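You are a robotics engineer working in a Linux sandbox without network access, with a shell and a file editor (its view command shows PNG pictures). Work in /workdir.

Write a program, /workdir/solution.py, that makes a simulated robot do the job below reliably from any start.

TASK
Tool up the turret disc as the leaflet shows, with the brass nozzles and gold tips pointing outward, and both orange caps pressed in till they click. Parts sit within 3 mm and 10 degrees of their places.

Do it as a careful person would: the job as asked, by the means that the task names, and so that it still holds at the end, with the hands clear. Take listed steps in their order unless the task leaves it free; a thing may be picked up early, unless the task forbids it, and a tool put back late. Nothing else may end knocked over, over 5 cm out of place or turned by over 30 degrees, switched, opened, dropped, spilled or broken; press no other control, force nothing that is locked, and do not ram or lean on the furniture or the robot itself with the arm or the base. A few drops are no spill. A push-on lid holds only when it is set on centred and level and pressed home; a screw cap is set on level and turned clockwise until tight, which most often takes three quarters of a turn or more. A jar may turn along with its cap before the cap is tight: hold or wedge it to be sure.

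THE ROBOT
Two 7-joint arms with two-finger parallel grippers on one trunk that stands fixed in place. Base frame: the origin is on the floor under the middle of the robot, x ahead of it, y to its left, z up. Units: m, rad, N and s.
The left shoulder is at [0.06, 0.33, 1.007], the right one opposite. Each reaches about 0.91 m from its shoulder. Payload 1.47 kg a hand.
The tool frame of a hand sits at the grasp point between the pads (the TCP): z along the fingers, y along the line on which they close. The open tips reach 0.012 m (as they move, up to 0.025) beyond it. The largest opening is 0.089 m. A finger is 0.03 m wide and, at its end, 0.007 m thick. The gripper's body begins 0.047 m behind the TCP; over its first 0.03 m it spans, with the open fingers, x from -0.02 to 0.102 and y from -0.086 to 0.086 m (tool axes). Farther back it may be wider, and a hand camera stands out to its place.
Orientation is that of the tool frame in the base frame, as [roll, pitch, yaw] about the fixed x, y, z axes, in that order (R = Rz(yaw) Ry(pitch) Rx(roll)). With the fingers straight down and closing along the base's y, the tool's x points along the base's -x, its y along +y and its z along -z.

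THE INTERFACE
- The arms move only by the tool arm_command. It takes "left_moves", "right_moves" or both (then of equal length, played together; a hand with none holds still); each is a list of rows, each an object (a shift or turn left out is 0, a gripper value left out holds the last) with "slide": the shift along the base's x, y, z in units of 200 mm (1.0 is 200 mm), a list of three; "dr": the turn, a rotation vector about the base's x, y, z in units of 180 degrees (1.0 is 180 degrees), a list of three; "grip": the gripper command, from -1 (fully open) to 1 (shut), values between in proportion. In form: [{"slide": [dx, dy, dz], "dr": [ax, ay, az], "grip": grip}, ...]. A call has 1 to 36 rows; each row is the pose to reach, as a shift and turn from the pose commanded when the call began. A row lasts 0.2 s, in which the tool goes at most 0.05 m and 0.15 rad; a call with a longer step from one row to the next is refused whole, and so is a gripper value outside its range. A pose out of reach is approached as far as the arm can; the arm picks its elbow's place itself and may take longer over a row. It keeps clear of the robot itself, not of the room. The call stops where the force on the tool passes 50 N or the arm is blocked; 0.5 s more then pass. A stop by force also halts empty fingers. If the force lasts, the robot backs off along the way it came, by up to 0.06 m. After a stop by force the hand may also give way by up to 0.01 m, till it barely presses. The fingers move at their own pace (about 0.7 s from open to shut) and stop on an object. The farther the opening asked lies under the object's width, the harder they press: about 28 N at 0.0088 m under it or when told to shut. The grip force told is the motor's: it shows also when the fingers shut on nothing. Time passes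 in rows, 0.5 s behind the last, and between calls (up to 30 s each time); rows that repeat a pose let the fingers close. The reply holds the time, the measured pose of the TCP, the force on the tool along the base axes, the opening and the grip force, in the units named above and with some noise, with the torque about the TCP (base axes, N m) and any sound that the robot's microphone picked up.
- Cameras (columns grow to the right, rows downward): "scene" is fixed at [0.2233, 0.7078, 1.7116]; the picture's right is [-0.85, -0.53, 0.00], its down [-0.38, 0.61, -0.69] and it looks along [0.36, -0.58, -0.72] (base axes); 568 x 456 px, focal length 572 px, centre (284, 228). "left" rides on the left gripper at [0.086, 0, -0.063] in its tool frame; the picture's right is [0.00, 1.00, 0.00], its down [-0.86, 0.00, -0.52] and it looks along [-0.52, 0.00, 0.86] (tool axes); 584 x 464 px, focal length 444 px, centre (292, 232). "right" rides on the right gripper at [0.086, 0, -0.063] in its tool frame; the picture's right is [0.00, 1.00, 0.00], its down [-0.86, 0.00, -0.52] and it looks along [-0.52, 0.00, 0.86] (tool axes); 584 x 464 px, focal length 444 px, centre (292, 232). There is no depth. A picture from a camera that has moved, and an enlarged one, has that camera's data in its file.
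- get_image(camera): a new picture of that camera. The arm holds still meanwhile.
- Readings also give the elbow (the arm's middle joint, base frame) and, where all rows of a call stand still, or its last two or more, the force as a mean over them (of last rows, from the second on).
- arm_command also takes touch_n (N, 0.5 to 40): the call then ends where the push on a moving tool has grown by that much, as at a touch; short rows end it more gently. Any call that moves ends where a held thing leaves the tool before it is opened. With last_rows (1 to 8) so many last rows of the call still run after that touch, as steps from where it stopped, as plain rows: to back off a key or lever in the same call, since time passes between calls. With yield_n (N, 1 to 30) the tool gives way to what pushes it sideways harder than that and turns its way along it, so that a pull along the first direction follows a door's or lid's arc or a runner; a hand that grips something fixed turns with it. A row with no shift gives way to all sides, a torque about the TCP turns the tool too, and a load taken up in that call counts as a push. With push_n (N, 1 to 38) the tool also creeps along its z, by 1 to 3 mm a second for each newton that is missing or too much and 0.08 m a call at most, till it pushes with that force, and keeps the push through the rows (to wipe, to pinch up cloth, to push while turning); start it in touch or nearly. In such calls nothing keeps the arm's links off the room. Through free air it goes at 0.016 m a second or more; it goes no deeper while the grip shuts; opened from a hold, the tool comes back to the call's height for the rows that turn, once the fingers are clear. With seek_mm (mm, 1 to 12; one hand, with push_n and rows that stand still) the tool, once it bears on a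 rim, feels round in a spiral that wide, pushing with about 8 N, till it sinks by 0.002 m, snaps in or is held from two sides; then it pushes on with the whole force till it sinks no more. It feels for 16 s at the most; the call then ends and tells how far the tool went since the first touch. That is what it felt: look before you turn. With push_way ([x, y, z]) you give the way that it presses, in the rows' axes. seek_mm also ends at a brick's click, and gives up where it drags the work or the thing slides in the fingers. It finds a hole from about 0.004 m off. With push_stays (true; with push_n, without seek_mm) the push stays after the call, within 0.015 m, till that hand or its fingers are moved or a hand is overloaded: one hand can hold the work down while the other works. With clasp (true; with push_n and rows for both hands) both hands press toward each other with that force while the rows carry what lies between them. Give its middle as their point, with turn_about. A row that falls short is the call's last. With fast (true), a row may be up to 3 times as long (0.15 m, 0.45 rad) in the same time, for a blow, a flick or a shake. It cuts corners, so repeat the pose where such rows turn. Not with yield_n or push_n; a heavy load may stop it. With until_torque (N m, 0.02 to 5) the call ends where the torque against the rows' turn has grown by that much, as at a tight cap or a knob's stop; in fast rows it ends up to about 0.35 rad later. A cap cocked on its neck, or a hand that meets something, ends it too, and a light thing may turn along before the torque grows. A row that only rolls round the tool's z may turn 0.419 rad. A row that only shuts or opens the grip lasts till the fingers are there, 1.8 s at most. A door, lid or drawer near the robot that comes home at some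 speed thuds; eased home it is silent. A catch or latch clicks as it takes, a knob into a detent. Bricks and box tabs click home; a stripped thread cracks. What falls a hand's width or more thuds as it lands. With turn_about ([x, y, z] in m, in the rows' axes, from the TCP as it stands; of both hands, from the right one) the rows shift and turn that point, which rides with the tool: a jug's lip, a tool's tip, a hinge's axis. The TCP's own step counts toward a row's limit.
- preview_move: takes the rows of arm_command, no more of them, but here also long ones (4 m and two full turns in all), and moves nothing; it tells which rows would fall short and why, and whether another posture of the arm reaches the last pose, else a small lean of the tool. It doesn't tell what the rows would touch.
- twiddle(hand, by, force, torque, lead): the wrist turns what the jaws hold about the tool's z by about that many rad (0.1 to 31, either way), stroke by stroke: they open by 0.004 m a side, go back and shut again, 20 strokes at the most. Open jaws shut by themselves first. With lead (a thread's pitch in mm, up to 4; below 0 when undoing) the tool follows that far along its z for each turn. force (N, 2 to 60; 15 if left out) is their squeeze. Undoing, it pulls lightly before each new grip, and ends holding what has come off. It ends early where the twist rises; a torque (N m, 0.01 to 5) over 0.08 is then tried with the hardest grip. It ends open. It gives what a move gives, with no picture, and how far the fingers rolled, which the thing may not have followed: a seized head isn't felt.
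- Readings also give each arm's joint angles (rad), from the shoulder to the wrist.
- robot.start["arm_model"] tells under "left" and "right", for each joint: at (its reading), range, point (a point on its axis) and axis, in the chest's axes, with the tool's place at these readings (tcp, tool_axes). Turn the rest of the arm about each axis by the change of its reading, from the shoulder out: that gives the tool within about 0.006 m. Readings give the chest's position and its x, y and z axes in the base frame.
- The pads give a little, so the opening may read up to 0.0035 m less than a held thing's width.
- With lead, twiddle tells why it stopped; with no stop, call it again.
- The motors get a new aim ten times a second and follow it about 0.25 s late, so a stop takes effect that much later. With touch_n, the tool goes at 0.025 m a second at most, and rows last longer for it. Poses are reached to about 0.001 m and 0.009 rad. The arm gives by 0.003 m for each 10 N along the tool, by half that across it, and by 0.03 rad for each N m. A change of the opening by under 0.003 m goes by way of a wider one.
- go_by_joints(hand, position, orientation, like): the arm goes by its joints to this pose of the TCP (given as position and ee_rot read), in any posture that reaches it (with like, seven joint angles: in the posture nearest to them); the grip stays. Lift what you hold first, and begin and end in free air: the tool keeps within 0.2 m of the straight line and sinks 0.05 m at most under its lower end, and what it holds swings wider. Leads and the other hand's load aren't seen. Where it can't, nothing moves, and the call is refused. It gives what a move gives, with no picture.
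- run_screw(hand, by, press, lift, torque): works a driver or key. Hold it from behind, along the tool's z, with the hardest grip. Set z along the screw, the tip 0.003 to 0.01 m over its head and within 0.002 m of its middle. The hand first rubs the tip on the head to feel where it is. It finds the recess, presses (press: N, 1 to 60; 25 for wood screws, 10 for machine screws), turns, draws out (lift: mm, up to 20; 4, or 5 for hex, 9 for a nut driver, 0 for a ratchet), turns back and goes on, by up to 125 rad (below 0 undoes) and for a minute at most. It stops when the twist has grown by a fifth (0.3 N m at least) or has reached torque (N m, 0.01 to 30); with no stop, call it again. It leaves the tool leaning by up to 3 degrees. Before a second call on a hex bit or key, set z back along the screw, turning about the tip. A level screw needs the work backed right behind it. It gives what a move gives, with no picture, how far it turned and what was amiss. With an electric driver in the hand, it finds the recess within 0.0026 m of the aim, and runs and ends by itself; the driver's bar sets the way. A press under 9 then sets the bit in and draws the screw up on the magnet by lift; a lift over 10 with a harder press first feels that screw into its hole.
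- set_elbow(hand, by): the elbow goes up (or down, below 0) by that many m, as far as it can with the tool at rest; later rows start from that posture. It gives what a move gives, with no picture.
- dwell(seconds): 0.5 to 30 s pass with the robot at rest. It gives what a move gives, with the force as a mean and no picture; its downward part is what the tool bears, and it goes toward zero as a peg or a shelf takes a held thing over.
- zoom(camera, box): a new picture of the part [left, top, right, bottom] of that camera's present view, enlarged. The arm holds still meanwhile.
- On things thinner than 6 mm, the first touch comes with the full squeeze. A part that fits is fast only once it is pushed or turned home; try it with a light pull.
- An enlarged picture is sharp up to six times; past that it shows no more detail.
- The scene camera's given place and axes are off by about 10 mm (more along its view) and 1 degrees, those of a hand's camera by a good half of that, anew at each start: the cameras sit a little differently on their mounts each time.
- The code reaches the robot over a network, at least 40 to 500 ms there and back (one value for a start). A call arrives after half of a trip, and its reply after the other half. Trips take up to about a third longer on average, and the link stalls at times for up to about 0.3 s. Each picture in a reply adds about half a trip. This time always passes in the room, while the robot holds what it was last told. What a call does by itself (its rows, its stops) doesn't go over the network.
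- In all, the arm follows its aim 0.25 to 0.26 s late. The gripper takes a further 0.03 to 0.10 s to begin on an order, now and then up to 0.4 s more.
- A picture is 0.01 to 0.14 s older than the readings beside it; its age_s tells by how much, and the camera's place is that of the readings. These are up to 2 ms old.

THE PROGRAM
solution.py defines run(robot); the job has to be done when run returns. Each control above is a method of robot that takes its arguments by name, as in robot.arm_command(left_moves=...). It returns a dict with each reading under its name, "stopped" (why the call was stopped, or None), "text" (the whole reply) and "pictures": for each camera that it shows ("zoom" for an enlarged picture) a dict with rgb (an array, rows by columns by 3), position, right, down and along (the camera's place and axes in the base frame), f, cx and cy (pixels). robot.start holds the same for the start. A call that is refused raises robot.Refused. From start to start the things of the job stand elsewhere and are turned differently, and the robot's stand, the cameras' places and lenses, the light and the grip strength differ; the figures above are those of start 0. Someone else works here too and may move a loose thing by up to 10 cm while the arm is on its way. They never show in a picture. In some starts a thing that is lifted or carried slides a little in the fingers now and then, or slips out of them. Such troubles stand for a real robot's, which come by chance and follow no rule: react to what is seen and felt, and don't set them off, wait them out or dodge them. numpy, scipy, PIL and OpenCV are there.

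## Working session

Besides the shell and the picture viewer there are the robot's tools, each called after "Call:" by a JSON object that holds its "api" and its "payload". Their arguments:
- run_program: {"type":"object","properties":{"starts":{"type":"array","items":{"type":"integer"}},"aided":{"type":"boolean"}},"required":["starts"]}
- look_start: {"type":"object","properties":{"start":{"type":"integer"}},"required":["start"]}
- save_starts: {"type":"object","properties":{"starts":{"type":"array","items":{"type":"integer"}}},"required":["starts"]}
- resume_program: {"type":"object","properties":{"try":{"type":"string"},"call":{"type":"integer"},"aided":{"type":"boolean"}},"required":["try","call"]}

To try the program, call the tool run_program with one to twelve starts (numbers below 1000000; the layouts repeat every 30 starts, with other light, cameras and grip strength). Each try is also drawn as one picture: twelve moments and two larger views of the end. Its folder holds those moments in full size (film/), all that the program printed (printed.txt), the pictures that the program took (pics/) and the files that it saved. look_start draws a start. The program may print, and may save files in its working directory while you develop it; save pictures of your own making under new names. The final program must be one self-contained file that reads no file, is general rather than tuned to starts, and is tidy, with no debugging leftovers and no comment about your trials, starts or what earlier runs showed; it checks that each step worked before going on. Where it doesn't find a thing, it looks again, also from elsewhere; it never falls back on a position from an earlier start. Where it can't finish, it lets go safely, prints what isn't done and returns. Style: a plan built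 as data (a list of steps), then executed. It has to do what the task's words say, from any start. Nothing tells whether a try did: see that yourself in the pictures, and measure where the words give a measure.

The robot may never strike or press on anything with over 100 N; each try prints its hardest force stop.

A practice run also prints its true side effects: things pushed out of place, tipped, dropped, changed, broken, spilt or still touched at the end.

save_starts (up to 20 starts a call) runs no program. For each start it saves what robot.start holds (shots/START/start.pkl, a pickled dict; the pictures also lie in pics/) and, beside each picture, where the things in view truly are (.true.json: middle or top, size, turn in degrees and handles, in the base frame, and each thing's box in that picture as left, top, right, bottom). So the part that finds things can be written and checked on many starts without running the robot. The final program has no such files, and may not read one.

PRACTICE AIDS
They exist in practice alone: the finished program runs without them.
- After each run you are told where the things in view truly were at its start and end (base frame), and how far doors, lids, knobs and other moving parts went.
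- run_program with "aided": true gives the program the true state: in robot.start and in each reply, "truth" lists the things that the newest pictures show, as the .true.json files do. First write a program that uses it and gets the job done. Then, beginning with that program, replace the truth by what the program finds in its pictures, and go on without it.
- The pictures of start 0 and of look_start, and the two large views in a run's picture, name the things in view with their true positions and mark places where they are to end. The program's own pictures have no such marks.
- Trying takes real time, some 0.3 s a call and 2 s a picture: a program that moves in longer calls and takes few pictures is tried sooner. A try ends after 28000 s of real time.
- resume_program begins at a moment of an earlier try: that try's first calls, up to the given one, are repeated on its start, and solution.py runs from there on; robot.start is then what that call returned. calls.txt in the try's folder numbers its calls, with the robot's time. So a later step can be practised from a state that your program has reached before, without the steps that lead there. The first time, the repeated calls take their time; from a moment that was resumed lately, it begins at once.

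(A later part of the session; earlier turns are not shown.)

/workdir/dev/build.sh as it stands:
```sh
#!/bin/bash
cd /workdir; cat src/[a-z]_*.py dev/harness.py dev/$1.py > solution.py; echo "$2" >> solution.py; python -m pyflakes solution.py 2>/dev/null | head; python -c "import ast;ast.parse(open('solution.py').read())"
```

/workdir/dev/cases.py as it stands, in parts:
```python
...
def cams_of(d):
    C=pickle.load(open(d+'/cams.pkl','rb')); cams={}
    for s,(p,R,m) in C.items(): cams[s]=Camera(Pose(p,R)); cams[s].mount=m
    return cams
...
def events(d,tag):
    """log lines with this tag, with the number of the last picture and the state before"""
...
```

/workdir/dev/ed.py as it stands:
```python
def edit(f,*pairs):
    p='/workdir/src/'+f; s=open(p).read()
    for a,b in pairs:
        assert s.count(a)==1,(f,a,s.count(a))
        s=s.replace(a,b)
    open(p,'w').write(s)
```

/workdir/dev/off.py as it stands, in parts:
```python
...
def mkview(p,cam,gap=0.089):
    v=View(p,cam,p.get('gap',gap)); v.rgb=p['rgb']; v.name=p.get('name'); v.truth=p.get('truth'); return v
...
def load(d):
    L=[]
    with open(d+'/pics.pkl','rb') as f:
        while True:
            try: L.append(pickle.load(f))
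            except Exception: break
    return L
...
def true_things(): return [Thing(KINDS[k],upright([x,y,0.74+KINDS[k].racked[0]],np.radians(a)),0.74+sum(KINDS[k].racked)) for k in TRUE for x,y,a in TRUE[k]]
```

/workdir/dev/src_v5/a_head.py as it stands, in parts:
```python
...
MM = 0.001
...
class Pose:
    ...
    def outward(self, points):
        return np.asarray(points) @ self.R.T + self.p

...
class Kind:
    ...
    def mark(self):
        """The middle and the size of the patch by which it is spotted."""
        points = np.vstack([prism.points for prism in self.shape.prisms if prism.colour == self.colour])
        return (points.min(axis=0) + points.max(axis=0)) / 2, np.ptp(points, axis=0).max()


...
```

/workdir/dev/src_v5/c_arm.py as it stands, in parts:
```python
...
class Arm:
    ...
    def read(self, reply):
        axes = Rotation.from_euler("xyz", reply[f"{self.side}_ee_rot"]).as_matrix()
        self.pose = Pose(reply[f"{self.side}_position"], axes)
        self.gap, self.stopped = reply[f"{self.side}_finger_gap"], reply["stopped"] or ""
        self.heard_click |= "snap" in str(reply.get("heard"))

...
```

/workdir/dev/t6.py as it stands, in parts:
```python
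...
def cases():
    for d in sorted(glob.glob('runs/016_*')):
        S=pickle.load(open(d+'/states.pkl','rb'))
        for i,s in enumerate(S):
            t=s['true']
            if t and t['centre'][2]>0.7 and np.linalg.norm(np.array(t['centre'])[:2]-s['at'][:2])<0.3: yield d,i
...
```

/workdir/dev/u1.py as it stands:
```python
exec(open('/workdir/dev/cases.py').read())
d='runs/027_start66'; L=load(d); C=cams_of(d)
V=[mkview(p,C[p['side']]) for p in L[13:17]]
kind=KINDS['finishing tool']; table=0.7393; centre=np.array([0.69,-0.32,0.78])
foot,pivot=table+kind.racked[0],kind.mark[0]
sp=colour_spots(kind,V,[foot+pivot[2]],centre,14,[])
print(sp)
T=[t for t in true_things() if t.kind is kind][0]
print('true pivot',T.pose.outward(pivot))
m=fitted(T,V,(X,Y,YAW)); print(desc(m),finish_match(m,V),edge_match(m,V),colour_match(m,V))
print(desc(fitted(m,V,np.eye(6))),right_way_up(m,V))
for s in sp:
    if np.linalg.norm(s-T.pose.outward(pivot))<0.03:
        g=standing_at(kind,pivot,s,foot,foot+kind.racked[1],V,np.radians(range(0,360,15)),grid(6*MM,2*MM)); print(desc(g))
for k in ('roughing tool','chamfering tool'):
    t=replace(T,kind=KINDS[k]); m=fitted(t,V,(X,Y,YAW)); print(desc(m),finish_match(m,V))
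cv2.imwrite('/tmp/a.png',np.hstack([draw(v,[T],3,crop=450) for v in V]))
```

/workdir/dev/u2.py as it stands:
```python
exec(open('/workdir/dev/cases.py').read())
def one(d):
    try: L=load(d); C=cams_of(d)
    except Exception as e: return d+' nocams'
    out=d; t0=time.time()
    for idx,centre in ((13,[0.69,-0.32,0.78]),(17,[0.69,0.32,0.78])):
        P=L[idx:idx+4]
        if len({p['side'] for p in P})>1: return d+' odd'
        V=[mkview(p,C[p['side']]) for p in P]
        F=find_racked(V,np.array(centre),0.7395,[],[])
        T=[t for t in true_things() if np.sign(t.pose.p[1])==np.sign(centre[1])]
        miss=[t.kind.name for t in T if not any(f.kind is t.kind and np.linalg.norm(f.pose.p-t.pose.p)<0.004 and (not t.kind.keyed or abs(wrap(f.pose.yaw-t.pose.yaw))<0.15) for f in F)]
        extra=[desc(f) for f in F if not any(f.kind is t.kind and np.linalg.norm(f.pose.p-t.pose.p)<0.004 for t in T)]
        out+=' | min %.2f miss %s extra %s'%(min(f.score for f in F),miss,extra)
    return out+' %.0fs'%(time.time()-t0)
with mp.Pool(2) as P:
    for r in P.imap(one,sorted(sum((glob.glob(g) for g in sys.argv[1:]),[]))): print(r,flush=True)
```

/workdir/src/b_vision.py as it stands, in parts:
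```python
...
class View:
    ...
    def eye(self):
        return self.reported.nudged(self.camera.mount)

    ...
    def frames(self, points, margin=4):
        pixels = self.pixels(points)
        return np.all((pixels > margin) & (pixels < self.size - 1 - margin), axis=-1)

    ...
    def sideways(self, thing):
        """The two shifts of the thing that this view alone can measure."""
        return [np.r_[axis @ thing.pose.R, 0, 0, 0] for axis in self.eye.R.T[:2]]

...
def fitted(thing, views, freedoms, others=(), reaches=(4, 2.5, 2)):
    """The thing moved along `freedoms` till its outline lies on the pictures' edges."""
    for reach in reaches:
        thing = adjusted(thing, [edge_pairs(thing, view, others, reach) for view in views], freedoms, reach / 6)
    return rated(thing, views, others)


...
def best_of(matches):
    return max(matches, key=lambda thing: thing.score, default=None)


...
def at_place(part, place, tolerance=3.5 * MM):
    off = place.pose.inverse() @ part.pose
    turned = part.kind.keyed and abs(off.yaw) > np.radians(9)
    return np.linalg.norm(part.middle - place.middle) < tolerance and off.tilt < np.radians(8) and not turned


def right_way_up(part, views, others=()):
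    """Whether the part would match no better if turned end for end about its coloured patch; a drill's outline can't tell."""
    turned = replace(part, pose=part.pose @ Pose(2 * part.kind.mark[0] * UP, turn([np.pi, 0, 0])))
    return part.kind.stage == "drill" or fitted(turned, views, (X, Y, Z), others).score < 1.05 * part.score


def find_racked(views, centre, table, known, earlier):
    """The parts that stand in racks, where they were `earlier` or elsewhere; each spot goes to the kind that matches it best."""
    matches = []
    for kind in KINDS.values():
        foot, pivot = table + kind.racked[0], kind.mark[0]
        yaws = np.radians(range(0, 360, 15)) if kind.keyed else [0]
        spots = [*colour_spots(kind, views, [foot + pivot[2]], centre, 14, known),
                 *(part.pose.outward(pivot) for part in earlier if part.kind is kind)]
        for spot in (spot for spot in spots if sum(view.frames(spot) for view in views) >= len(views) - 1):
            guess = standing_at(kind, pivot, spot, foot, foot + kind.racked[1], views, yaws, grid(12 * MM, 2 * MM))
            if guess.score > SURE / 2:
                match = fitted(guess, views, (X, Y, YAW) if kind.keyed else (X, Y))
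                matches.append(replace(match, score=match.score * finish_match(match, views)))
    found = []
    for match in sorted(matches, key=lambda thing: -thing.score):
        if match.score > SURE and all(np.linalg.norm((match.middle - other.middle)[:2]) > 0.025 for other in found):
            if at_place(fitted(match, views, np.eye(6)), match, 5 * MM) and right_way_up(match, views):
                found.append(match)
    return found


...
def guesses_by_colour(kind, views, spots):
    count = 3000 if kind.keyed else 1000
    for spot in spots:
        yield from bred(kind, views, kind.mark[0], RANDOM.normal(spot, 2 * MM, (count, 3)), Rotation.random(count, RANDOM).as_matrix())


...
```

```bash
cd /workdir; export OMP_NUM_THREADS=1; ls -la runs/026_start42 runs/026_start63 runs/027_start64 | head -50; sed -i 's/min(f.score for f in F)/min([f.score for f in F],default=0)/' dev/u2.py; timeout 570 python dev/u2.py 'runs/027_*'
```

```text
runs/026_start42:
total 1588
drwxr-xr-x  3 agent agent    4096 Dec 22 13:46 .
drwxr-xr-x 95 agent agent    4096 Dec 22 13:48 ..
-rw-r--r--  1 agent agent    7655 Jan  1  1970 calls.txt
-rw-r--r--  1 agent agent     613 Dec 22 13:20 cams.pkl
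drwxr-xr-x  2 agent agent    4096 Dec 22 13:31 film
-rw-r--r--  1 agent agent 1282889 Jan  1  1970 film.png
-rw-r--r--  1 agent agent   50585 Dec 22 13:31 log.txt
-rw-r--r--  1 agent agent      58 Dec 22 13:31 printed.txt
-rw-r--r--  1 agent agent   84373 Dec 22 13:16 solution.py
-rw-r--r--  1 agent agent  165609 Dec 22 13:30 states.pkl

runs/026_start63:
total 69332
drwxr-xr-x  3 agent agent     4096 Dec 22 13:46 .
drwxr-xr-x 95 agent agent     4096 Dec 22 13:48 ..
-rw-r--r--  1 agent agent     8415 Jan  1  1970 calls.txt
-rw-r--r--  1 agent agent      613 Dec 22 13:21 cams.pkl
drwxr-xr-x  2 agent agent     4096 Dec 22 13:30 film
-rw-r--r--  1 agent agent  1330352 Jan  1  1970 film.png
-rw-r--r--  1 agent agent    50501 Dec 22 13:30 log.txt
-rw-r--r--  1 agent agent 69323422 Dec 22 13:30 pics.pkl
-rw-r--r--  1 agent agent      155 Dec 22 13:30 printed.txt
-rw-r--r--  1 agent agent    84373 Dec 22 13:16 solution.py
-rw-r--r--  1 agent agent   156458 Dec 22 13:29 states.pkl

runs/027_start64:
total 48588
drwxr-xr-x  4 agent agent     4096 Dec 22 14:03 .
drwxr-xr-x 95 agent agent     4096 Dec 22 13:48 ..
-rw-r--r--  1 agent agent     7010 Jan  1  1970 calls.txt
-rw-r--r--  1 agent agent      613 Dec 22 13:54 cams.pkl
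drwxr-xr-x  2 agent agent     4096 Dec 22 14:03 film
-rw-r--r--  1 agent agent  1295566 Jan  1  1970 film.png
-rw-r--r--  1 agent agent    45320 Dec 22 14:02 log.txt
drwxr-xr-x  2 agent agent     4096 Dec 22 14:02 pics
-rw-r--r--  1 agent agent 48118784 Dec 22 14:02 pics.pkl
-rw-r--r--  1 agent agent       23 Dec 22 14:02 printed.txt
-rw-r--r--  1 agent agent    85142 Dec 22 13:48 solution.py
-rw-r--r--  1 agent agent   156085 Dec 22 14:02 states.pkl
runs/027_start64 | min 0.59 miss [] extra [] | min 0.69 miss [] extra [] 27s
runs/027_start65 | min 0.56 miss [] extra [] | min 0.77 miss [] extra [] 31s
runs/027_start66 | min 0.50 miss [] extra [] | min 0.76 miss [] extra [] 33s
runs/027_start67 | min 0.47 miss ['finishing tool'] extra [] | min 0.79 miss [] extra [] 29s
runs/027_start68 | min 0.54 miss [] extra [] | min 0.79 miss [] extra [] 34s
runs/027_start69 | min 0.43 miss [] extra [] | min 0.72 miss [] extra [] 20s
runs/027_start70 | min 0.59 miss [] extra [] | min 0.63 miss [] extra [] 27s
runs/027_start71 | min 0.59 miss [] extra [] | min 0.63 miss [] extra [] 36s
runs/027_start72 | min 0.58 miss [] extra [] | min 0.67 miss [] extra [] 34s
runs/027_start73 | min 0.54 miss [] extra [] | min 0.76 miss [] extra [] 28s
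runs/027_start74 | min 0.49 miss [] extra [] | min 0.78 miss [] extra [] 28s
runs/027_start75 | min 0.53 miss [] extra [] | min 0.77 miss [] extra [] 28s
```

```bash
cd /workdir; export OMP_NUM_THREADS=1; grep -h -m3 "loose finishing" runs/027_start67/log.txt; grep -c "" runs/027_start*/calls.txt; grep -m9 loose runs/027_start69/log.txt | tail -3; sed -i "s#d='runs/027_start66'#d=sys.argv[1]#; s#grid(6\*MM,2\*MM)#grid(12*MM,2*MM)#" dev/u1.py; python dev/u1.py runs/027_start67
```

```text
loose finishing tool p [ 0.6705 -0.2441  0.7479] yaw 179.6 tilt 0.0 s 0.42 TRUE [-1.  -0.9 -0.2] 180.0 0 (180 0)
loose finishing tool p [ 0.6705 -0.2441  0.7479] yaw 179.6 tilt 0.0 s 0.42 TRUE [-1.  -0.9 -0.2] 180.0 0 (180 0)
runs/027_start64/calls.txt:302
runs/027_start65/calls.txt:411
runs/027_start66/calls.txt:386
runs/027_start67/calls.txt:301
runs/027_start68/calls.txt:343
runs/027_start69/calls.txt:303
runs/027_start70/calls.txt:300
runs/027_start71/calls.txt:303
runs/027_start72/calls.txt:415
runs/027_start73/calls.txt:320
runs/027_start74/calls.txt:301
runs/027_start75/calls.txt:302
loose finishing tool p [ 0.6704 -0.2439  0.7477] yaw 179.8 tilt 0.0 s 0.61 TRUE [-0.9 -1.1  0.1] -180.0 0 (180 0)
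loose reamer p [ 0.7557 -0.3943  0.7477] yaw 0.0 tilt 0.0 s 0.60 TRUE [-0.7 -0.7  0.3] -90.0 0 (0 0)
loose roughing tool p [ 0.6704 -0.3943  0.7477] yaw -179.3 tilt 0.0 s 0.44 TRUE [-0.9 -0.7  0.1] -180.0 0 (-179 0)
[[ 0.756  -0.248   0.8226]
 [ 0.65   -0.32    0.8226]
 [ 0.65   -0.242   0.8226]
 [ 0.6    -0.376   0.8226]
 [ 0.652  -0.398   0.8226]
 [ 0.68   -0.268   0.8226]
 [ 0.756  -0.322   0.8226]
 [ 0.752  -0.386   0.8226]
 [ 0.688  -0.336   0.8226]
 [ 0.758  -0.36    0.8226]
 [ 0.562  -0.454   0.8226]
 [ 0.57   -0.174   0.8226]
 [ 0.754  -0.282   0.8226]
 [ 0.686  -0.376   0.8226]]
true pivot [ 0.6585 -0.245   0.8233]
finishing tool p [ 0.6705 -0.2441  0.748 ] yaw 179.8 tilt 0.0 s 0.42 1.0 [0.422] 1.0
finishing tool p [ 0.6723 -0.2439  0.75  ] yaw -179.9 tilt 1.2 s 0.48 True
finishing tool p [ 0.6715 -0.244   0.7473] yaw 180.0 tilt 0.0 s 0.40
roughing tool p [ 0.6706 -0.2441  0.748 ] yaw 179.8 tilt 0.0 s 0.10 0.04761905
chamfering tool p [ 0.6707 -0.2442  0.748 ] yaw -179.7 tilt 0.0 s 0.00 0.04761905
```

View /tmp/a.png

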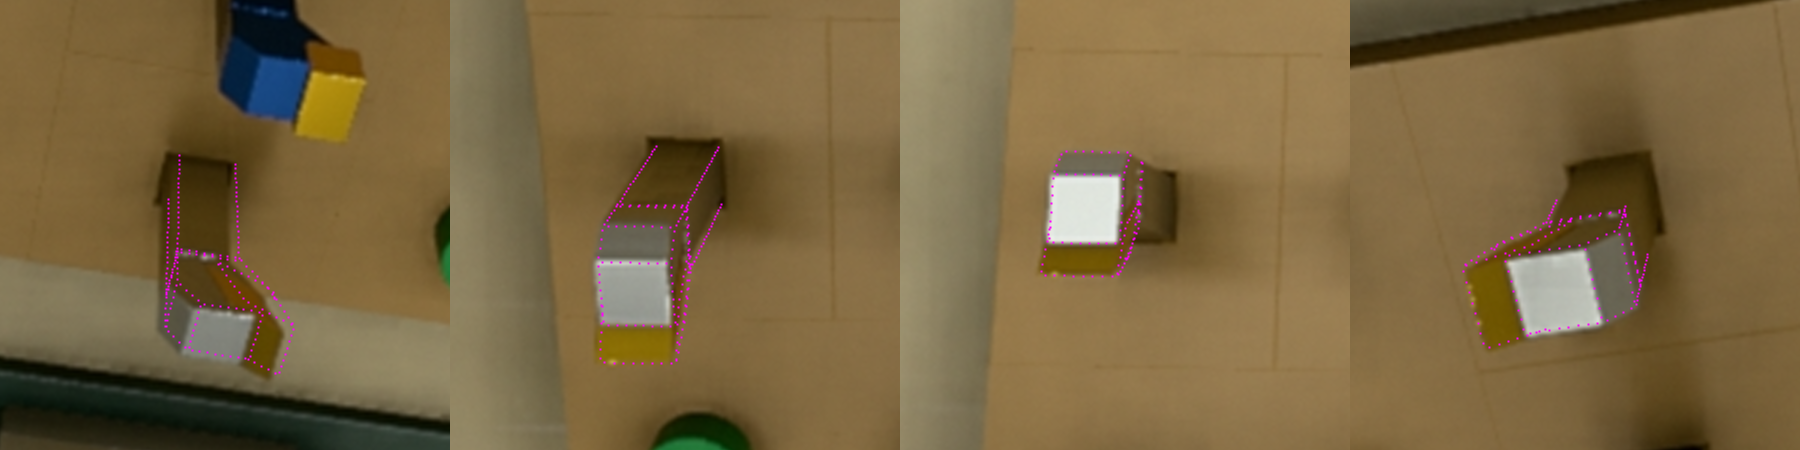

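```bash
cd /workdir; export OMP_NUM_THREADS=1; cat dev/harness.py; cat > dev/u3.py <<'EOF'
exec(open('/workdir/dev/cases.py').read())
def one(d):
    L=load(d); C=cams_of(d); out=d[-7:]
    for i in range(13,21):
        p=L[i]; v=mkview(p,C[p['side']])
        T=[t for t in true_things() if np.sign(t.pose.p[1])==(1 if p['side']=='left' else -1) and t.kind.stage in('sleeve','holder','cap')]
        D=[]
        for t in T:
            if v.frames(t.middle,40):
                f=fitted(t,[v],v.sideways(t),reaches=(8,5,3,2))
                if f.score>0.5: D.append((f.pose.p-t.pose.p)@v.eye.R[:,:2]*1e3)
        out+=' | %4.1f %4.1f a%.2f'%(*np.median(D,axis=0),p.get('age_s',-1)) if D else ' | -'
    return out
with mp.Pool(2) as P:
    for r in P.imap(one,sorted(sum((glob.glob(g) for g in sys.argv[1:]),[]))): print(r,flush=True)
EOF
timeout 570 python dev/u3.py 'runs/027_*'
```

```text
import pickle as _pk
class _Spy:
    def __init__(s,robot):
        s._r=robot; s.start=robot.start; s.Refused=robot.Refused; s.n=0; s.last=robot.start; s.truth=None
        s.pf=open('pics.pkl','wb'); s.lf=open('log.txt','w'); s.tag=''; s.calls=0; s.drop_rows=None
    def log(s,*a): print(*a,file=s.lf,flush=True)
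    def __getattr__(s,name):
        f=getattr(s._r,name)
        def g(**k):
            r=inject(s,name,f,k) if name=='arm_command' and s.drop_rows is not None and len(k)==1 else f(**k); s.calls+=1
            if 'time' in r and 'left_position' in r:
                s.last=r; side='left' if 'left_moves' in k else 'right' if 'right_moves' in k else k.get('hand','left')
                o={a:b for a,b in k.items() if not a.endswith('_moves') and a not in('position','orientation','like','hand')}
                s.log('  #%d %.1f %s %s n=%d %s p %s F %s gap %.4f q %s'%(s.calls,r['time'],name[:6],side[0],len(k.get(side+'_moves',[])),o or '',r[side+'_position'],r[side+'_force'],r[side+'_finger_gap'],np.round(r[side+'_joint angles'],2).tolist()),(r['stopped'] or '')[:70],r.get('heard') or '')
            for key,p in (r.get('pictures') or {}).items():
                cam=k.get('camera',key)
                s.truth=r.get('truth')
                _pk.dump(dict(p,side=cam,truth=s.truth,gap=s.last.get(cam+'_finger_gap'),name='%03d_%s'%(s.n,s.tag),call=s.calls),s.pf); s.pf.flush()
                s.log('  #%d pic %03d %s'%(s.calls,s.n,cam)); s.n+=1
            return r
        return g
np.set_printoptions(precision=4,suppress=True,linewidth=200)
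def desc(t): return '%s p %s yaw %.1f tilt %.1f s %.2f'%(t.kind.name,t.pose.p,np.degrees(t.pose.yaw),np.degrees(t.pose.tilt),t.score)
SPY=None
def true_near(t):
    if not(SPY and SPY.truth and t.kind.stage): return []
    m=t.pose.outward(t.kind.shape.middle-[0,0,0.0035*(t.kind.stage=='holder')])
    T=sorted([x for x in SPY.truth if t.kind.name in x['name']],key=lambda x:np.linalg.norm(np.array(x['centre'])-m))
    return ['TRUE',((np.array(T[0]['centre'])-m)*1e3).round(1),T[0]['yaw'],T[0]['tilt'],'(%.0f %.0f)'%(np.degrees(t.pose.yaw),np.degrees(t.pose.tilt))] if T else ['TRUE none']
def note(tag,*a):
    out=[]
    if len(a)==2 and isinstance(a[0],Thing):
        d=a[1].pose.inverse()@a[0].pose
        out=['d',((a[0].pose.p-a[1].pose.p)*1e3).round(1),'rot',np.degrees(a[1].pose.R@rotvec(d.R)).round(1),'s %.2f'%a[0].score]
        out+=true_near(a[0])
    elif tag=='errand' and a[1]:
        e=a[1]; out=['=====',a[0],e.arm.side,e.part.pose.p,'tilt %.0f head %.0f lean %.0f glean %.0f spare %.0f gcost %.1f w %.1f'%(*np.degrees([e.part.pose.tilt,e.stance.heading,steepness(e.stance),e.grip.lean]),e.spare*1e3,e.grip.cost,e.grip.width*1e3)]
    else: out=[(x*1e3).round(1) if isinstance(x,np.ndarray) else desc(x)+' '+' '.join(map(str,true_near(x))) if isinstance(x,Thing) else x for x in a]
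    (SPY.log if SPY else print)(tag,*out)
_look=Arm.look
def _look2(s):
    v=_look(s)
    if SPY: SPY.hand=v.hand
    return v
Arm.look=_look2
def inject(robot,name,f,k):
    """Dev only: lets the held part fall at a random row of a long move."""
    side='left' if 'left_moves' in k else 'right'; rows=k[side+'_moves']; n=robot.drop_rows
    if n>=len(rows): robot.drop_rows-=len(rows); return f(**k)
    robot.drop_rows=None; gap=robot.last[side+'_finger_gap']
    rows=[dict(r) for r in rows[:n+3]]; rows[n]['grip']=1-2*(gap+0.008)/WIDEST
    rows+=[dict(rows[-1],grip=rows[n]['grip'])]*2+[dict(rows[-1],grip=1.0)]*2
    r=dict(f(**{side+'_moves':rows})); r['stopped']='stopped: the held thing left the tool (forced)'; return r
start64 | -0.4 -0.3 a0.03 |  0.4 -0.5 a0.03 |  0.1 -0.2 a0.04 |  0.4  0.2 a0.04 | -1.1  0.1 a0.02 |  0.2  0.2 a0.03 |  0.1  0.3 a0.05 |  0.4 -1.3 a0.03
start65 |  1.1  0.7 a0.10 |  0.3  0.3 a0.10 |  0.5  0.4 a0.10 |  0.0 -0.3 a0.09 |  0.3  0.9 a0.13 |  0.6  0.5 a0.12 |  0.8  0.6 a0.12 | -0.1 -0.5 a0.11
start66 |  0.1 -2.4 a0.04 |  1.1 -1.2 a0.02 |  0.8 -0.4 a0.02 | -0.0 -0.1 a0.04 |  0.4 -0.6 a0.03 | -0.2 -0.3 a0.02 | -0.6 -0.2 a0.04 |  0.3  0.1 a0.01
start67 | -2.0  1.2 a0.03 | -1.3 -0.1 a0.04 | -1.0  0.3 a0.03 |  0.0  0.4 a0.04 | -0.3  0.0 a0.04 | -0.1 -0.1 a0.04 | -0.3  0.3 a0.03 |  0.0 -0.3 a0.02
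start68 |  0.6 -0.7 a0.02 |  0.7  0.4 a0.03 |  0.9  0.8 a0.04 | -0.7  0.7 a0.04 | -1.1  0.1 a0.04 |  0.8  0.5 a0.03 |  0.3  0.8 a0.02 |  1.1 -1.0 a0.05
start69 | -0.5  0.7 a0.11 | -0.8 -0.2 a0.13 | -0.8 -0.1 a0.13 |  0.2 -1.1 a0.12 | -0.9  0.1 a0.12 | -0.5  0.3 a0.12 | -0.9  0.1 a0.11 | -1.0 -0.4 a0.14
start70 |  1.4 -0.2 a0.02 |  0.2  0.9 a0.02 |  0.2  1.5 a0.03 | -0.8 -0.0 a0.03 |  1.3  0.1 a0.03 |  0.9  0.1 a0.03 |  0.4  0.5 a0.03 |  0.9  0.6 a0.04
start71 | -0.3 -0.8 a0.10 |  0.6 -0.2 a0.10 |  0.6  0.0 a0.12 | -0.1  0.4 a0.11 | -0.6  0.6 a0.11 |  0.4 -0.2 a0.09 |  0.4 -0.0 a0.10 | -0.0 -1.8 a0.12
start72 |  0.5 -0.8 a0.04 |  0.7 -0.4 a0.04 |  0.5 -0.0 a0.04 |  0.1  0.4 a0.04 |  1.9 -0.6 a0.04 |  0.9 -0.7 a0.05 |  0.5 -0.6 a0.04 |  0.5 -0.1 a0.02
start73 |  0.7 -0.9 a0.03 |  0.4 -0.2 a0.05 |  0.4  0.3 a0.03 | -1.0 -0.5 a0.03 | -0.1 -0.3 a0.03 | -0.2  0.3 a0.05 |  0.0  0.4 a0.04 |  0.3 -0.0 a0.05
start74 |  0.3 -0.9 a0.11 | -0.5 -0.2 a0.10 | -0.3  0.5 a0.12 | -1.2 -1.3 a0.12 |  0.1 -0.3 a0.10 | -0.2 -0.2 a0.10 | -0.0  0.1 a0.12 | -0.1 -0.2 a0.11
start75 |  0.9 -0.6 a0.12 |  0.3 -0.2 a0.11 |  0.1  0.5 a0.09 | -0.6 -1.0 a0.10 |  0.5  0.5 a0.09 |  0.5 -0.3 a0.11 |  0.8 -0.4 a0.09 | -0.5 -0.6 a0.09
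```

```bash
cd /workdir; export OMP_NUM_THREADS=1; sed -n 293,318p runs/027_start72/log.txt | cut -c1-150; cat > dev/u4.py <<'EOF'
exec(open('/workdir/dev/cases.py').read())
def rivals(part,views):
    own=fitted(part,views,np.eye(6))
    R=[fitted(replace(part,pose=pose),views,np.eye(6),reaches=(3,2)) for pose in guesses_by_colour(part.kind,views,[part.pose.outward(part.kind.mark[0])])]
    r=best_of(r for r in R if not at_place(r,part,5*MM))
    return own.score,(r.score,np.degrees(r.pose.tilt)) if r else (0,0)
def one(a):
    d,idx,centre=a
    L=load(d); C=cams_of(d); t0=time.time()
    V=[mkview(p,C[p['side']]) for p in L[idx:idx+4]]; del L
    F=find_racked(V,np.array(centre),0.7395,[],[]); t1=time.time(); out=d[-7:]
    for f in F:
        o,(r,t)=rivals(f,V)
        if r>0.85*o: out+=' | %s %.2f %.2f %.2f t%.0f'%(f.kind.name,f.score,o,r,t)
    return out+' %.0fs %.0fs'%(t1-t0,time.time()-t1)
d='runs/027_start72'
last=[e for e in events(d,'loose yellow sleeve p [ 0.601')][0][1]
A=[(d,last-3,[0.62,-0.37,0.78])]+[(d,i,[0.69,y,0.78]) for d in sorted(glob.glob('runs/027_*')) for i,y in ((13,-0.32),(17,0.32))]
with mp.Pool(2) as P:
    for r in P.imap(one,A): print(r,flush=True)
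EOF
timeout 570 python dev/u4.py
```

```text
EXC Retry the right arm did not get there (stopped in row 10 (right hand): the held thing left the tool; the commanded pose is now the measured one)
  #205 576.7 dwell l n=0 {'seconds': 2} p [0.5, 0.3804, 1.0518] F [0.0, 0.2, 0.5] gap 0.0336 q [-0.33, -0.39, 0.18, 2.29, 0.15, 0.9, -0.24]  
  #206 582.0 arm_co r n=23  p [0.6255, -0.4533, 1.0018] F [0.5, 0.6, 0.0] gap 0.0886 q [-0.28, 0.35, 0.09, 1.49, -0.07, 1.29, 1.3]  
  #207 pic 045 right
  #208 587.1 arm_co r n=20  p [0.6574, -0.3747, 1.0124] F [-0.2, -0.3, 0.7] gap 0.0886 q [-0.32, 0.27, 0.28, 1.65, -0.09, 1.03, 0.06]  
  #209 pic 046 right
  #210 590.3 arm_co r n=10  p [0.5413, -0.3662, 1.0209] F [1.1, 0.5, 0.3] gap 0.0886 q [-0.31, -0.38, 0.26, 2.56, 0.27, 0.26, -0.2]  
  #211 pic 047 right
  #212 596.1 arm_co r n=23  p [0.6408, -0.2964, 1.001] F [-0.2, 0.2, 0.4] gap 0.0886 q [-0.21, 0.37, 0.33, 1.48, -0.09, 1.29, -1.2]  
  #213 pic 048 right
slab tool block p [ 0.6699 -0.3206  0.7396] yaw -0.0 tilt 0.0 s 0.70 
loose green sleeve p [ 0.5848 -0.2454  0.7496] yaw 0.0 tilt 0.0 s 0.93 TRUE [0.2 0.4 0.4] -90.0 0 (0 0)
loose twist drill p [ 0.7551 -0.3205  0.7476] yaw 0.0 tilt 0.0 s 0.74 TRUE [-0.1  0.5 -0.1] -90.0 0 (0 0)
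loose chamfering tool p [ 0.6699 -0.3206  0.7476] yaw 179.9 tilt 0.0 s 0.72 TRUE [-0.4  0.6  0.2] 180.0 0 (180 0)
loose roughing tool p [ 0.67   -0.3959  0.7476] yaw 179.6 tilt 0.0 s 0.72 TRUE [-0.5  0.8  0.2] 180.0 0 (180 0)
loose spot drill p [ 0.7553 -0.2454  0.7476] yaw 0.0 tilt 0.0 s 0.72 TRUE [-0.3  0.4 -0.1] -90.0 0 (0 0)
loose reamer p [ 0.7551 -0.3957  0.7476] yaw 0.0 tilt 0.0 s 0.70 TRUE [-0.1  0.7  0.4] -90.0 0 (0 0)
loose finishing tool p [ 0.6699 -0.2452  0.7476] yaw -179.9 tilt 0.0 s 0.58 TRUE [-0.4  0.2  0.2] 180.0 0 (-180 0)
loose yellow sleeve p [ 0.601  -0.4031  0.7496] yaw 0.0 tilt 0.0 s 0.47 TRUE [-9.   4.1 13.4] -121.0 57 (0 0)
errand ===== yellow sleeve at station 4 right [ 0.601  -0.4031  0.7496] tilt 0 head 0 lean 20 glean 20 spare 22 gcost 0.2 w 27.9
  #214 620.7 arm_co r n=22  p [0.5002, -0.3809, 1.052] F [0.0, -0.1, 0.6] gap 0.0886 q [-0.35, -0.39, 0.19, 2.29, 0.16, 0.9, -0.24]  
  #215 621.6 go_by_ r n=0  p [0.4998, -0.3799, 1.0519] F [0.4, -0.4, -0.3] gap 0.0886 q [-0.35, -0.39, 0.19, 2.29, 0.16, 0.9, -0.24]  
  #216 625.4 arm_co r n=15  p [0.574, -0.4031, 0.8724] F [-0.2, -0.2, 0.6] gap 0.0495 q [-0.34, 0.12, 0.19, 2.33, 0.09, 0.35, -0.24]  
  #217 pic 049 right
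hover d [-0.3 -0.6  0.1] rot [0. 0. 0.] s 0.52 TRUE [-8.7  4.7 13.3] -121.0 57 (0 0)
  #218 627.5 arm_co r n=5  p [0.589, -0.403, 0.8301] F [-0.6, 0.8, -0.1] gap 0.0495 q [-0.31, 0.26, 0.17, 2.3, 0.05, 0.25, -0.2]  
start72 | yellow sleeve 0.47 0.41 0.73 t59 17s 8s
start64 15s 8s
start64 | cap 0.85 0.84 0.72 t169 9s 8s
start65 | yellow sleeve 0.89 0.88 0.81 t9 18s 8s
start65 | cap 0.86 0.86 0.74 t172 11s 8s
start66 | finishing tool 0.51 0.52 0.45 t12 24s 8s
start66 | cap 0.85 0.86 0.73 t172 14s 8s
start67 17s 8s
start67 | cap 0.86 0.86 0.74 t173 9s 8s
start68 | finishing tool 0.56 0.57 0.49 t14 18s 9s
start68 | cap 0.84 0.85 0.74 t173 15s 9s
start69 14s 9s
start69 11s 11s
start70 17s 7s
start70 | cap 0.84 0.84 0.72 t173 10s 9s
start71 | finishing tool 0.59 0.58 0.52 t13 17s 8s
start71 | cap 0.85 0.84 0.72 t171 | cap 0.84 0.83 0.73 t171 15s 8s
start72 18s 8s
start72 | cap 0.83 0.83 0.70 t173 9s 9s
start73 | reamer 0.54 0.56 0.47 t178 15s 8s
start73 | cap 0.85 0.85 0.73 t173 8s 8s
start74 | finishing tool 0.55 0.55 0.50 t13 16s 8s
start74 8s 7s
start75 | yellow sleeve 0.89 0.89 0.83 t8 17s 9s
start75 | cap 0.85 0.85 0.74 t172 9s 8s
```

```bash
cd /workdir; export OMP_NUM_THREADS=1; cat > /tmp/e.py <<'EOF'
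exec(open('/workdir/dev/ed.py').read())
edit('b_vision.py',
('''def find_racked(views''','''def stands_upright(part, views):
    """Whether the part matches about as well upright as in any other pose about its coloured patch."""
    poses = [part.pose, *guesses_by_colour(part.kind, views, [part.pose.outward(part.kind.mark[0])])]
    own, *rivals = (fitted(replace(part, pose=pose), views, np.eye(6)) for pose in poses)
    beaten = any(rival.score > 1.15 * own.score and not at_place(rival, part, 5 * MM) for rival in rivals)
    return at_place(own, part, 5 * MM) and not beaten and right_way_up(part, views)


def find_racked(views'''),
('if at_place(fitted(match, views, np.eye(6)), match, 5 * MM) and right_way_up(match, views):','if stands_upright(match, views):'))
EOF
python /tmp/e.py; rm -f runs/025_*/pics.pkl; dev/build.sh e15 "SEED=0"; df -h /workdir | tail -1
```

```text
/dev/vda        252G  3.3G   78G   4% /
```

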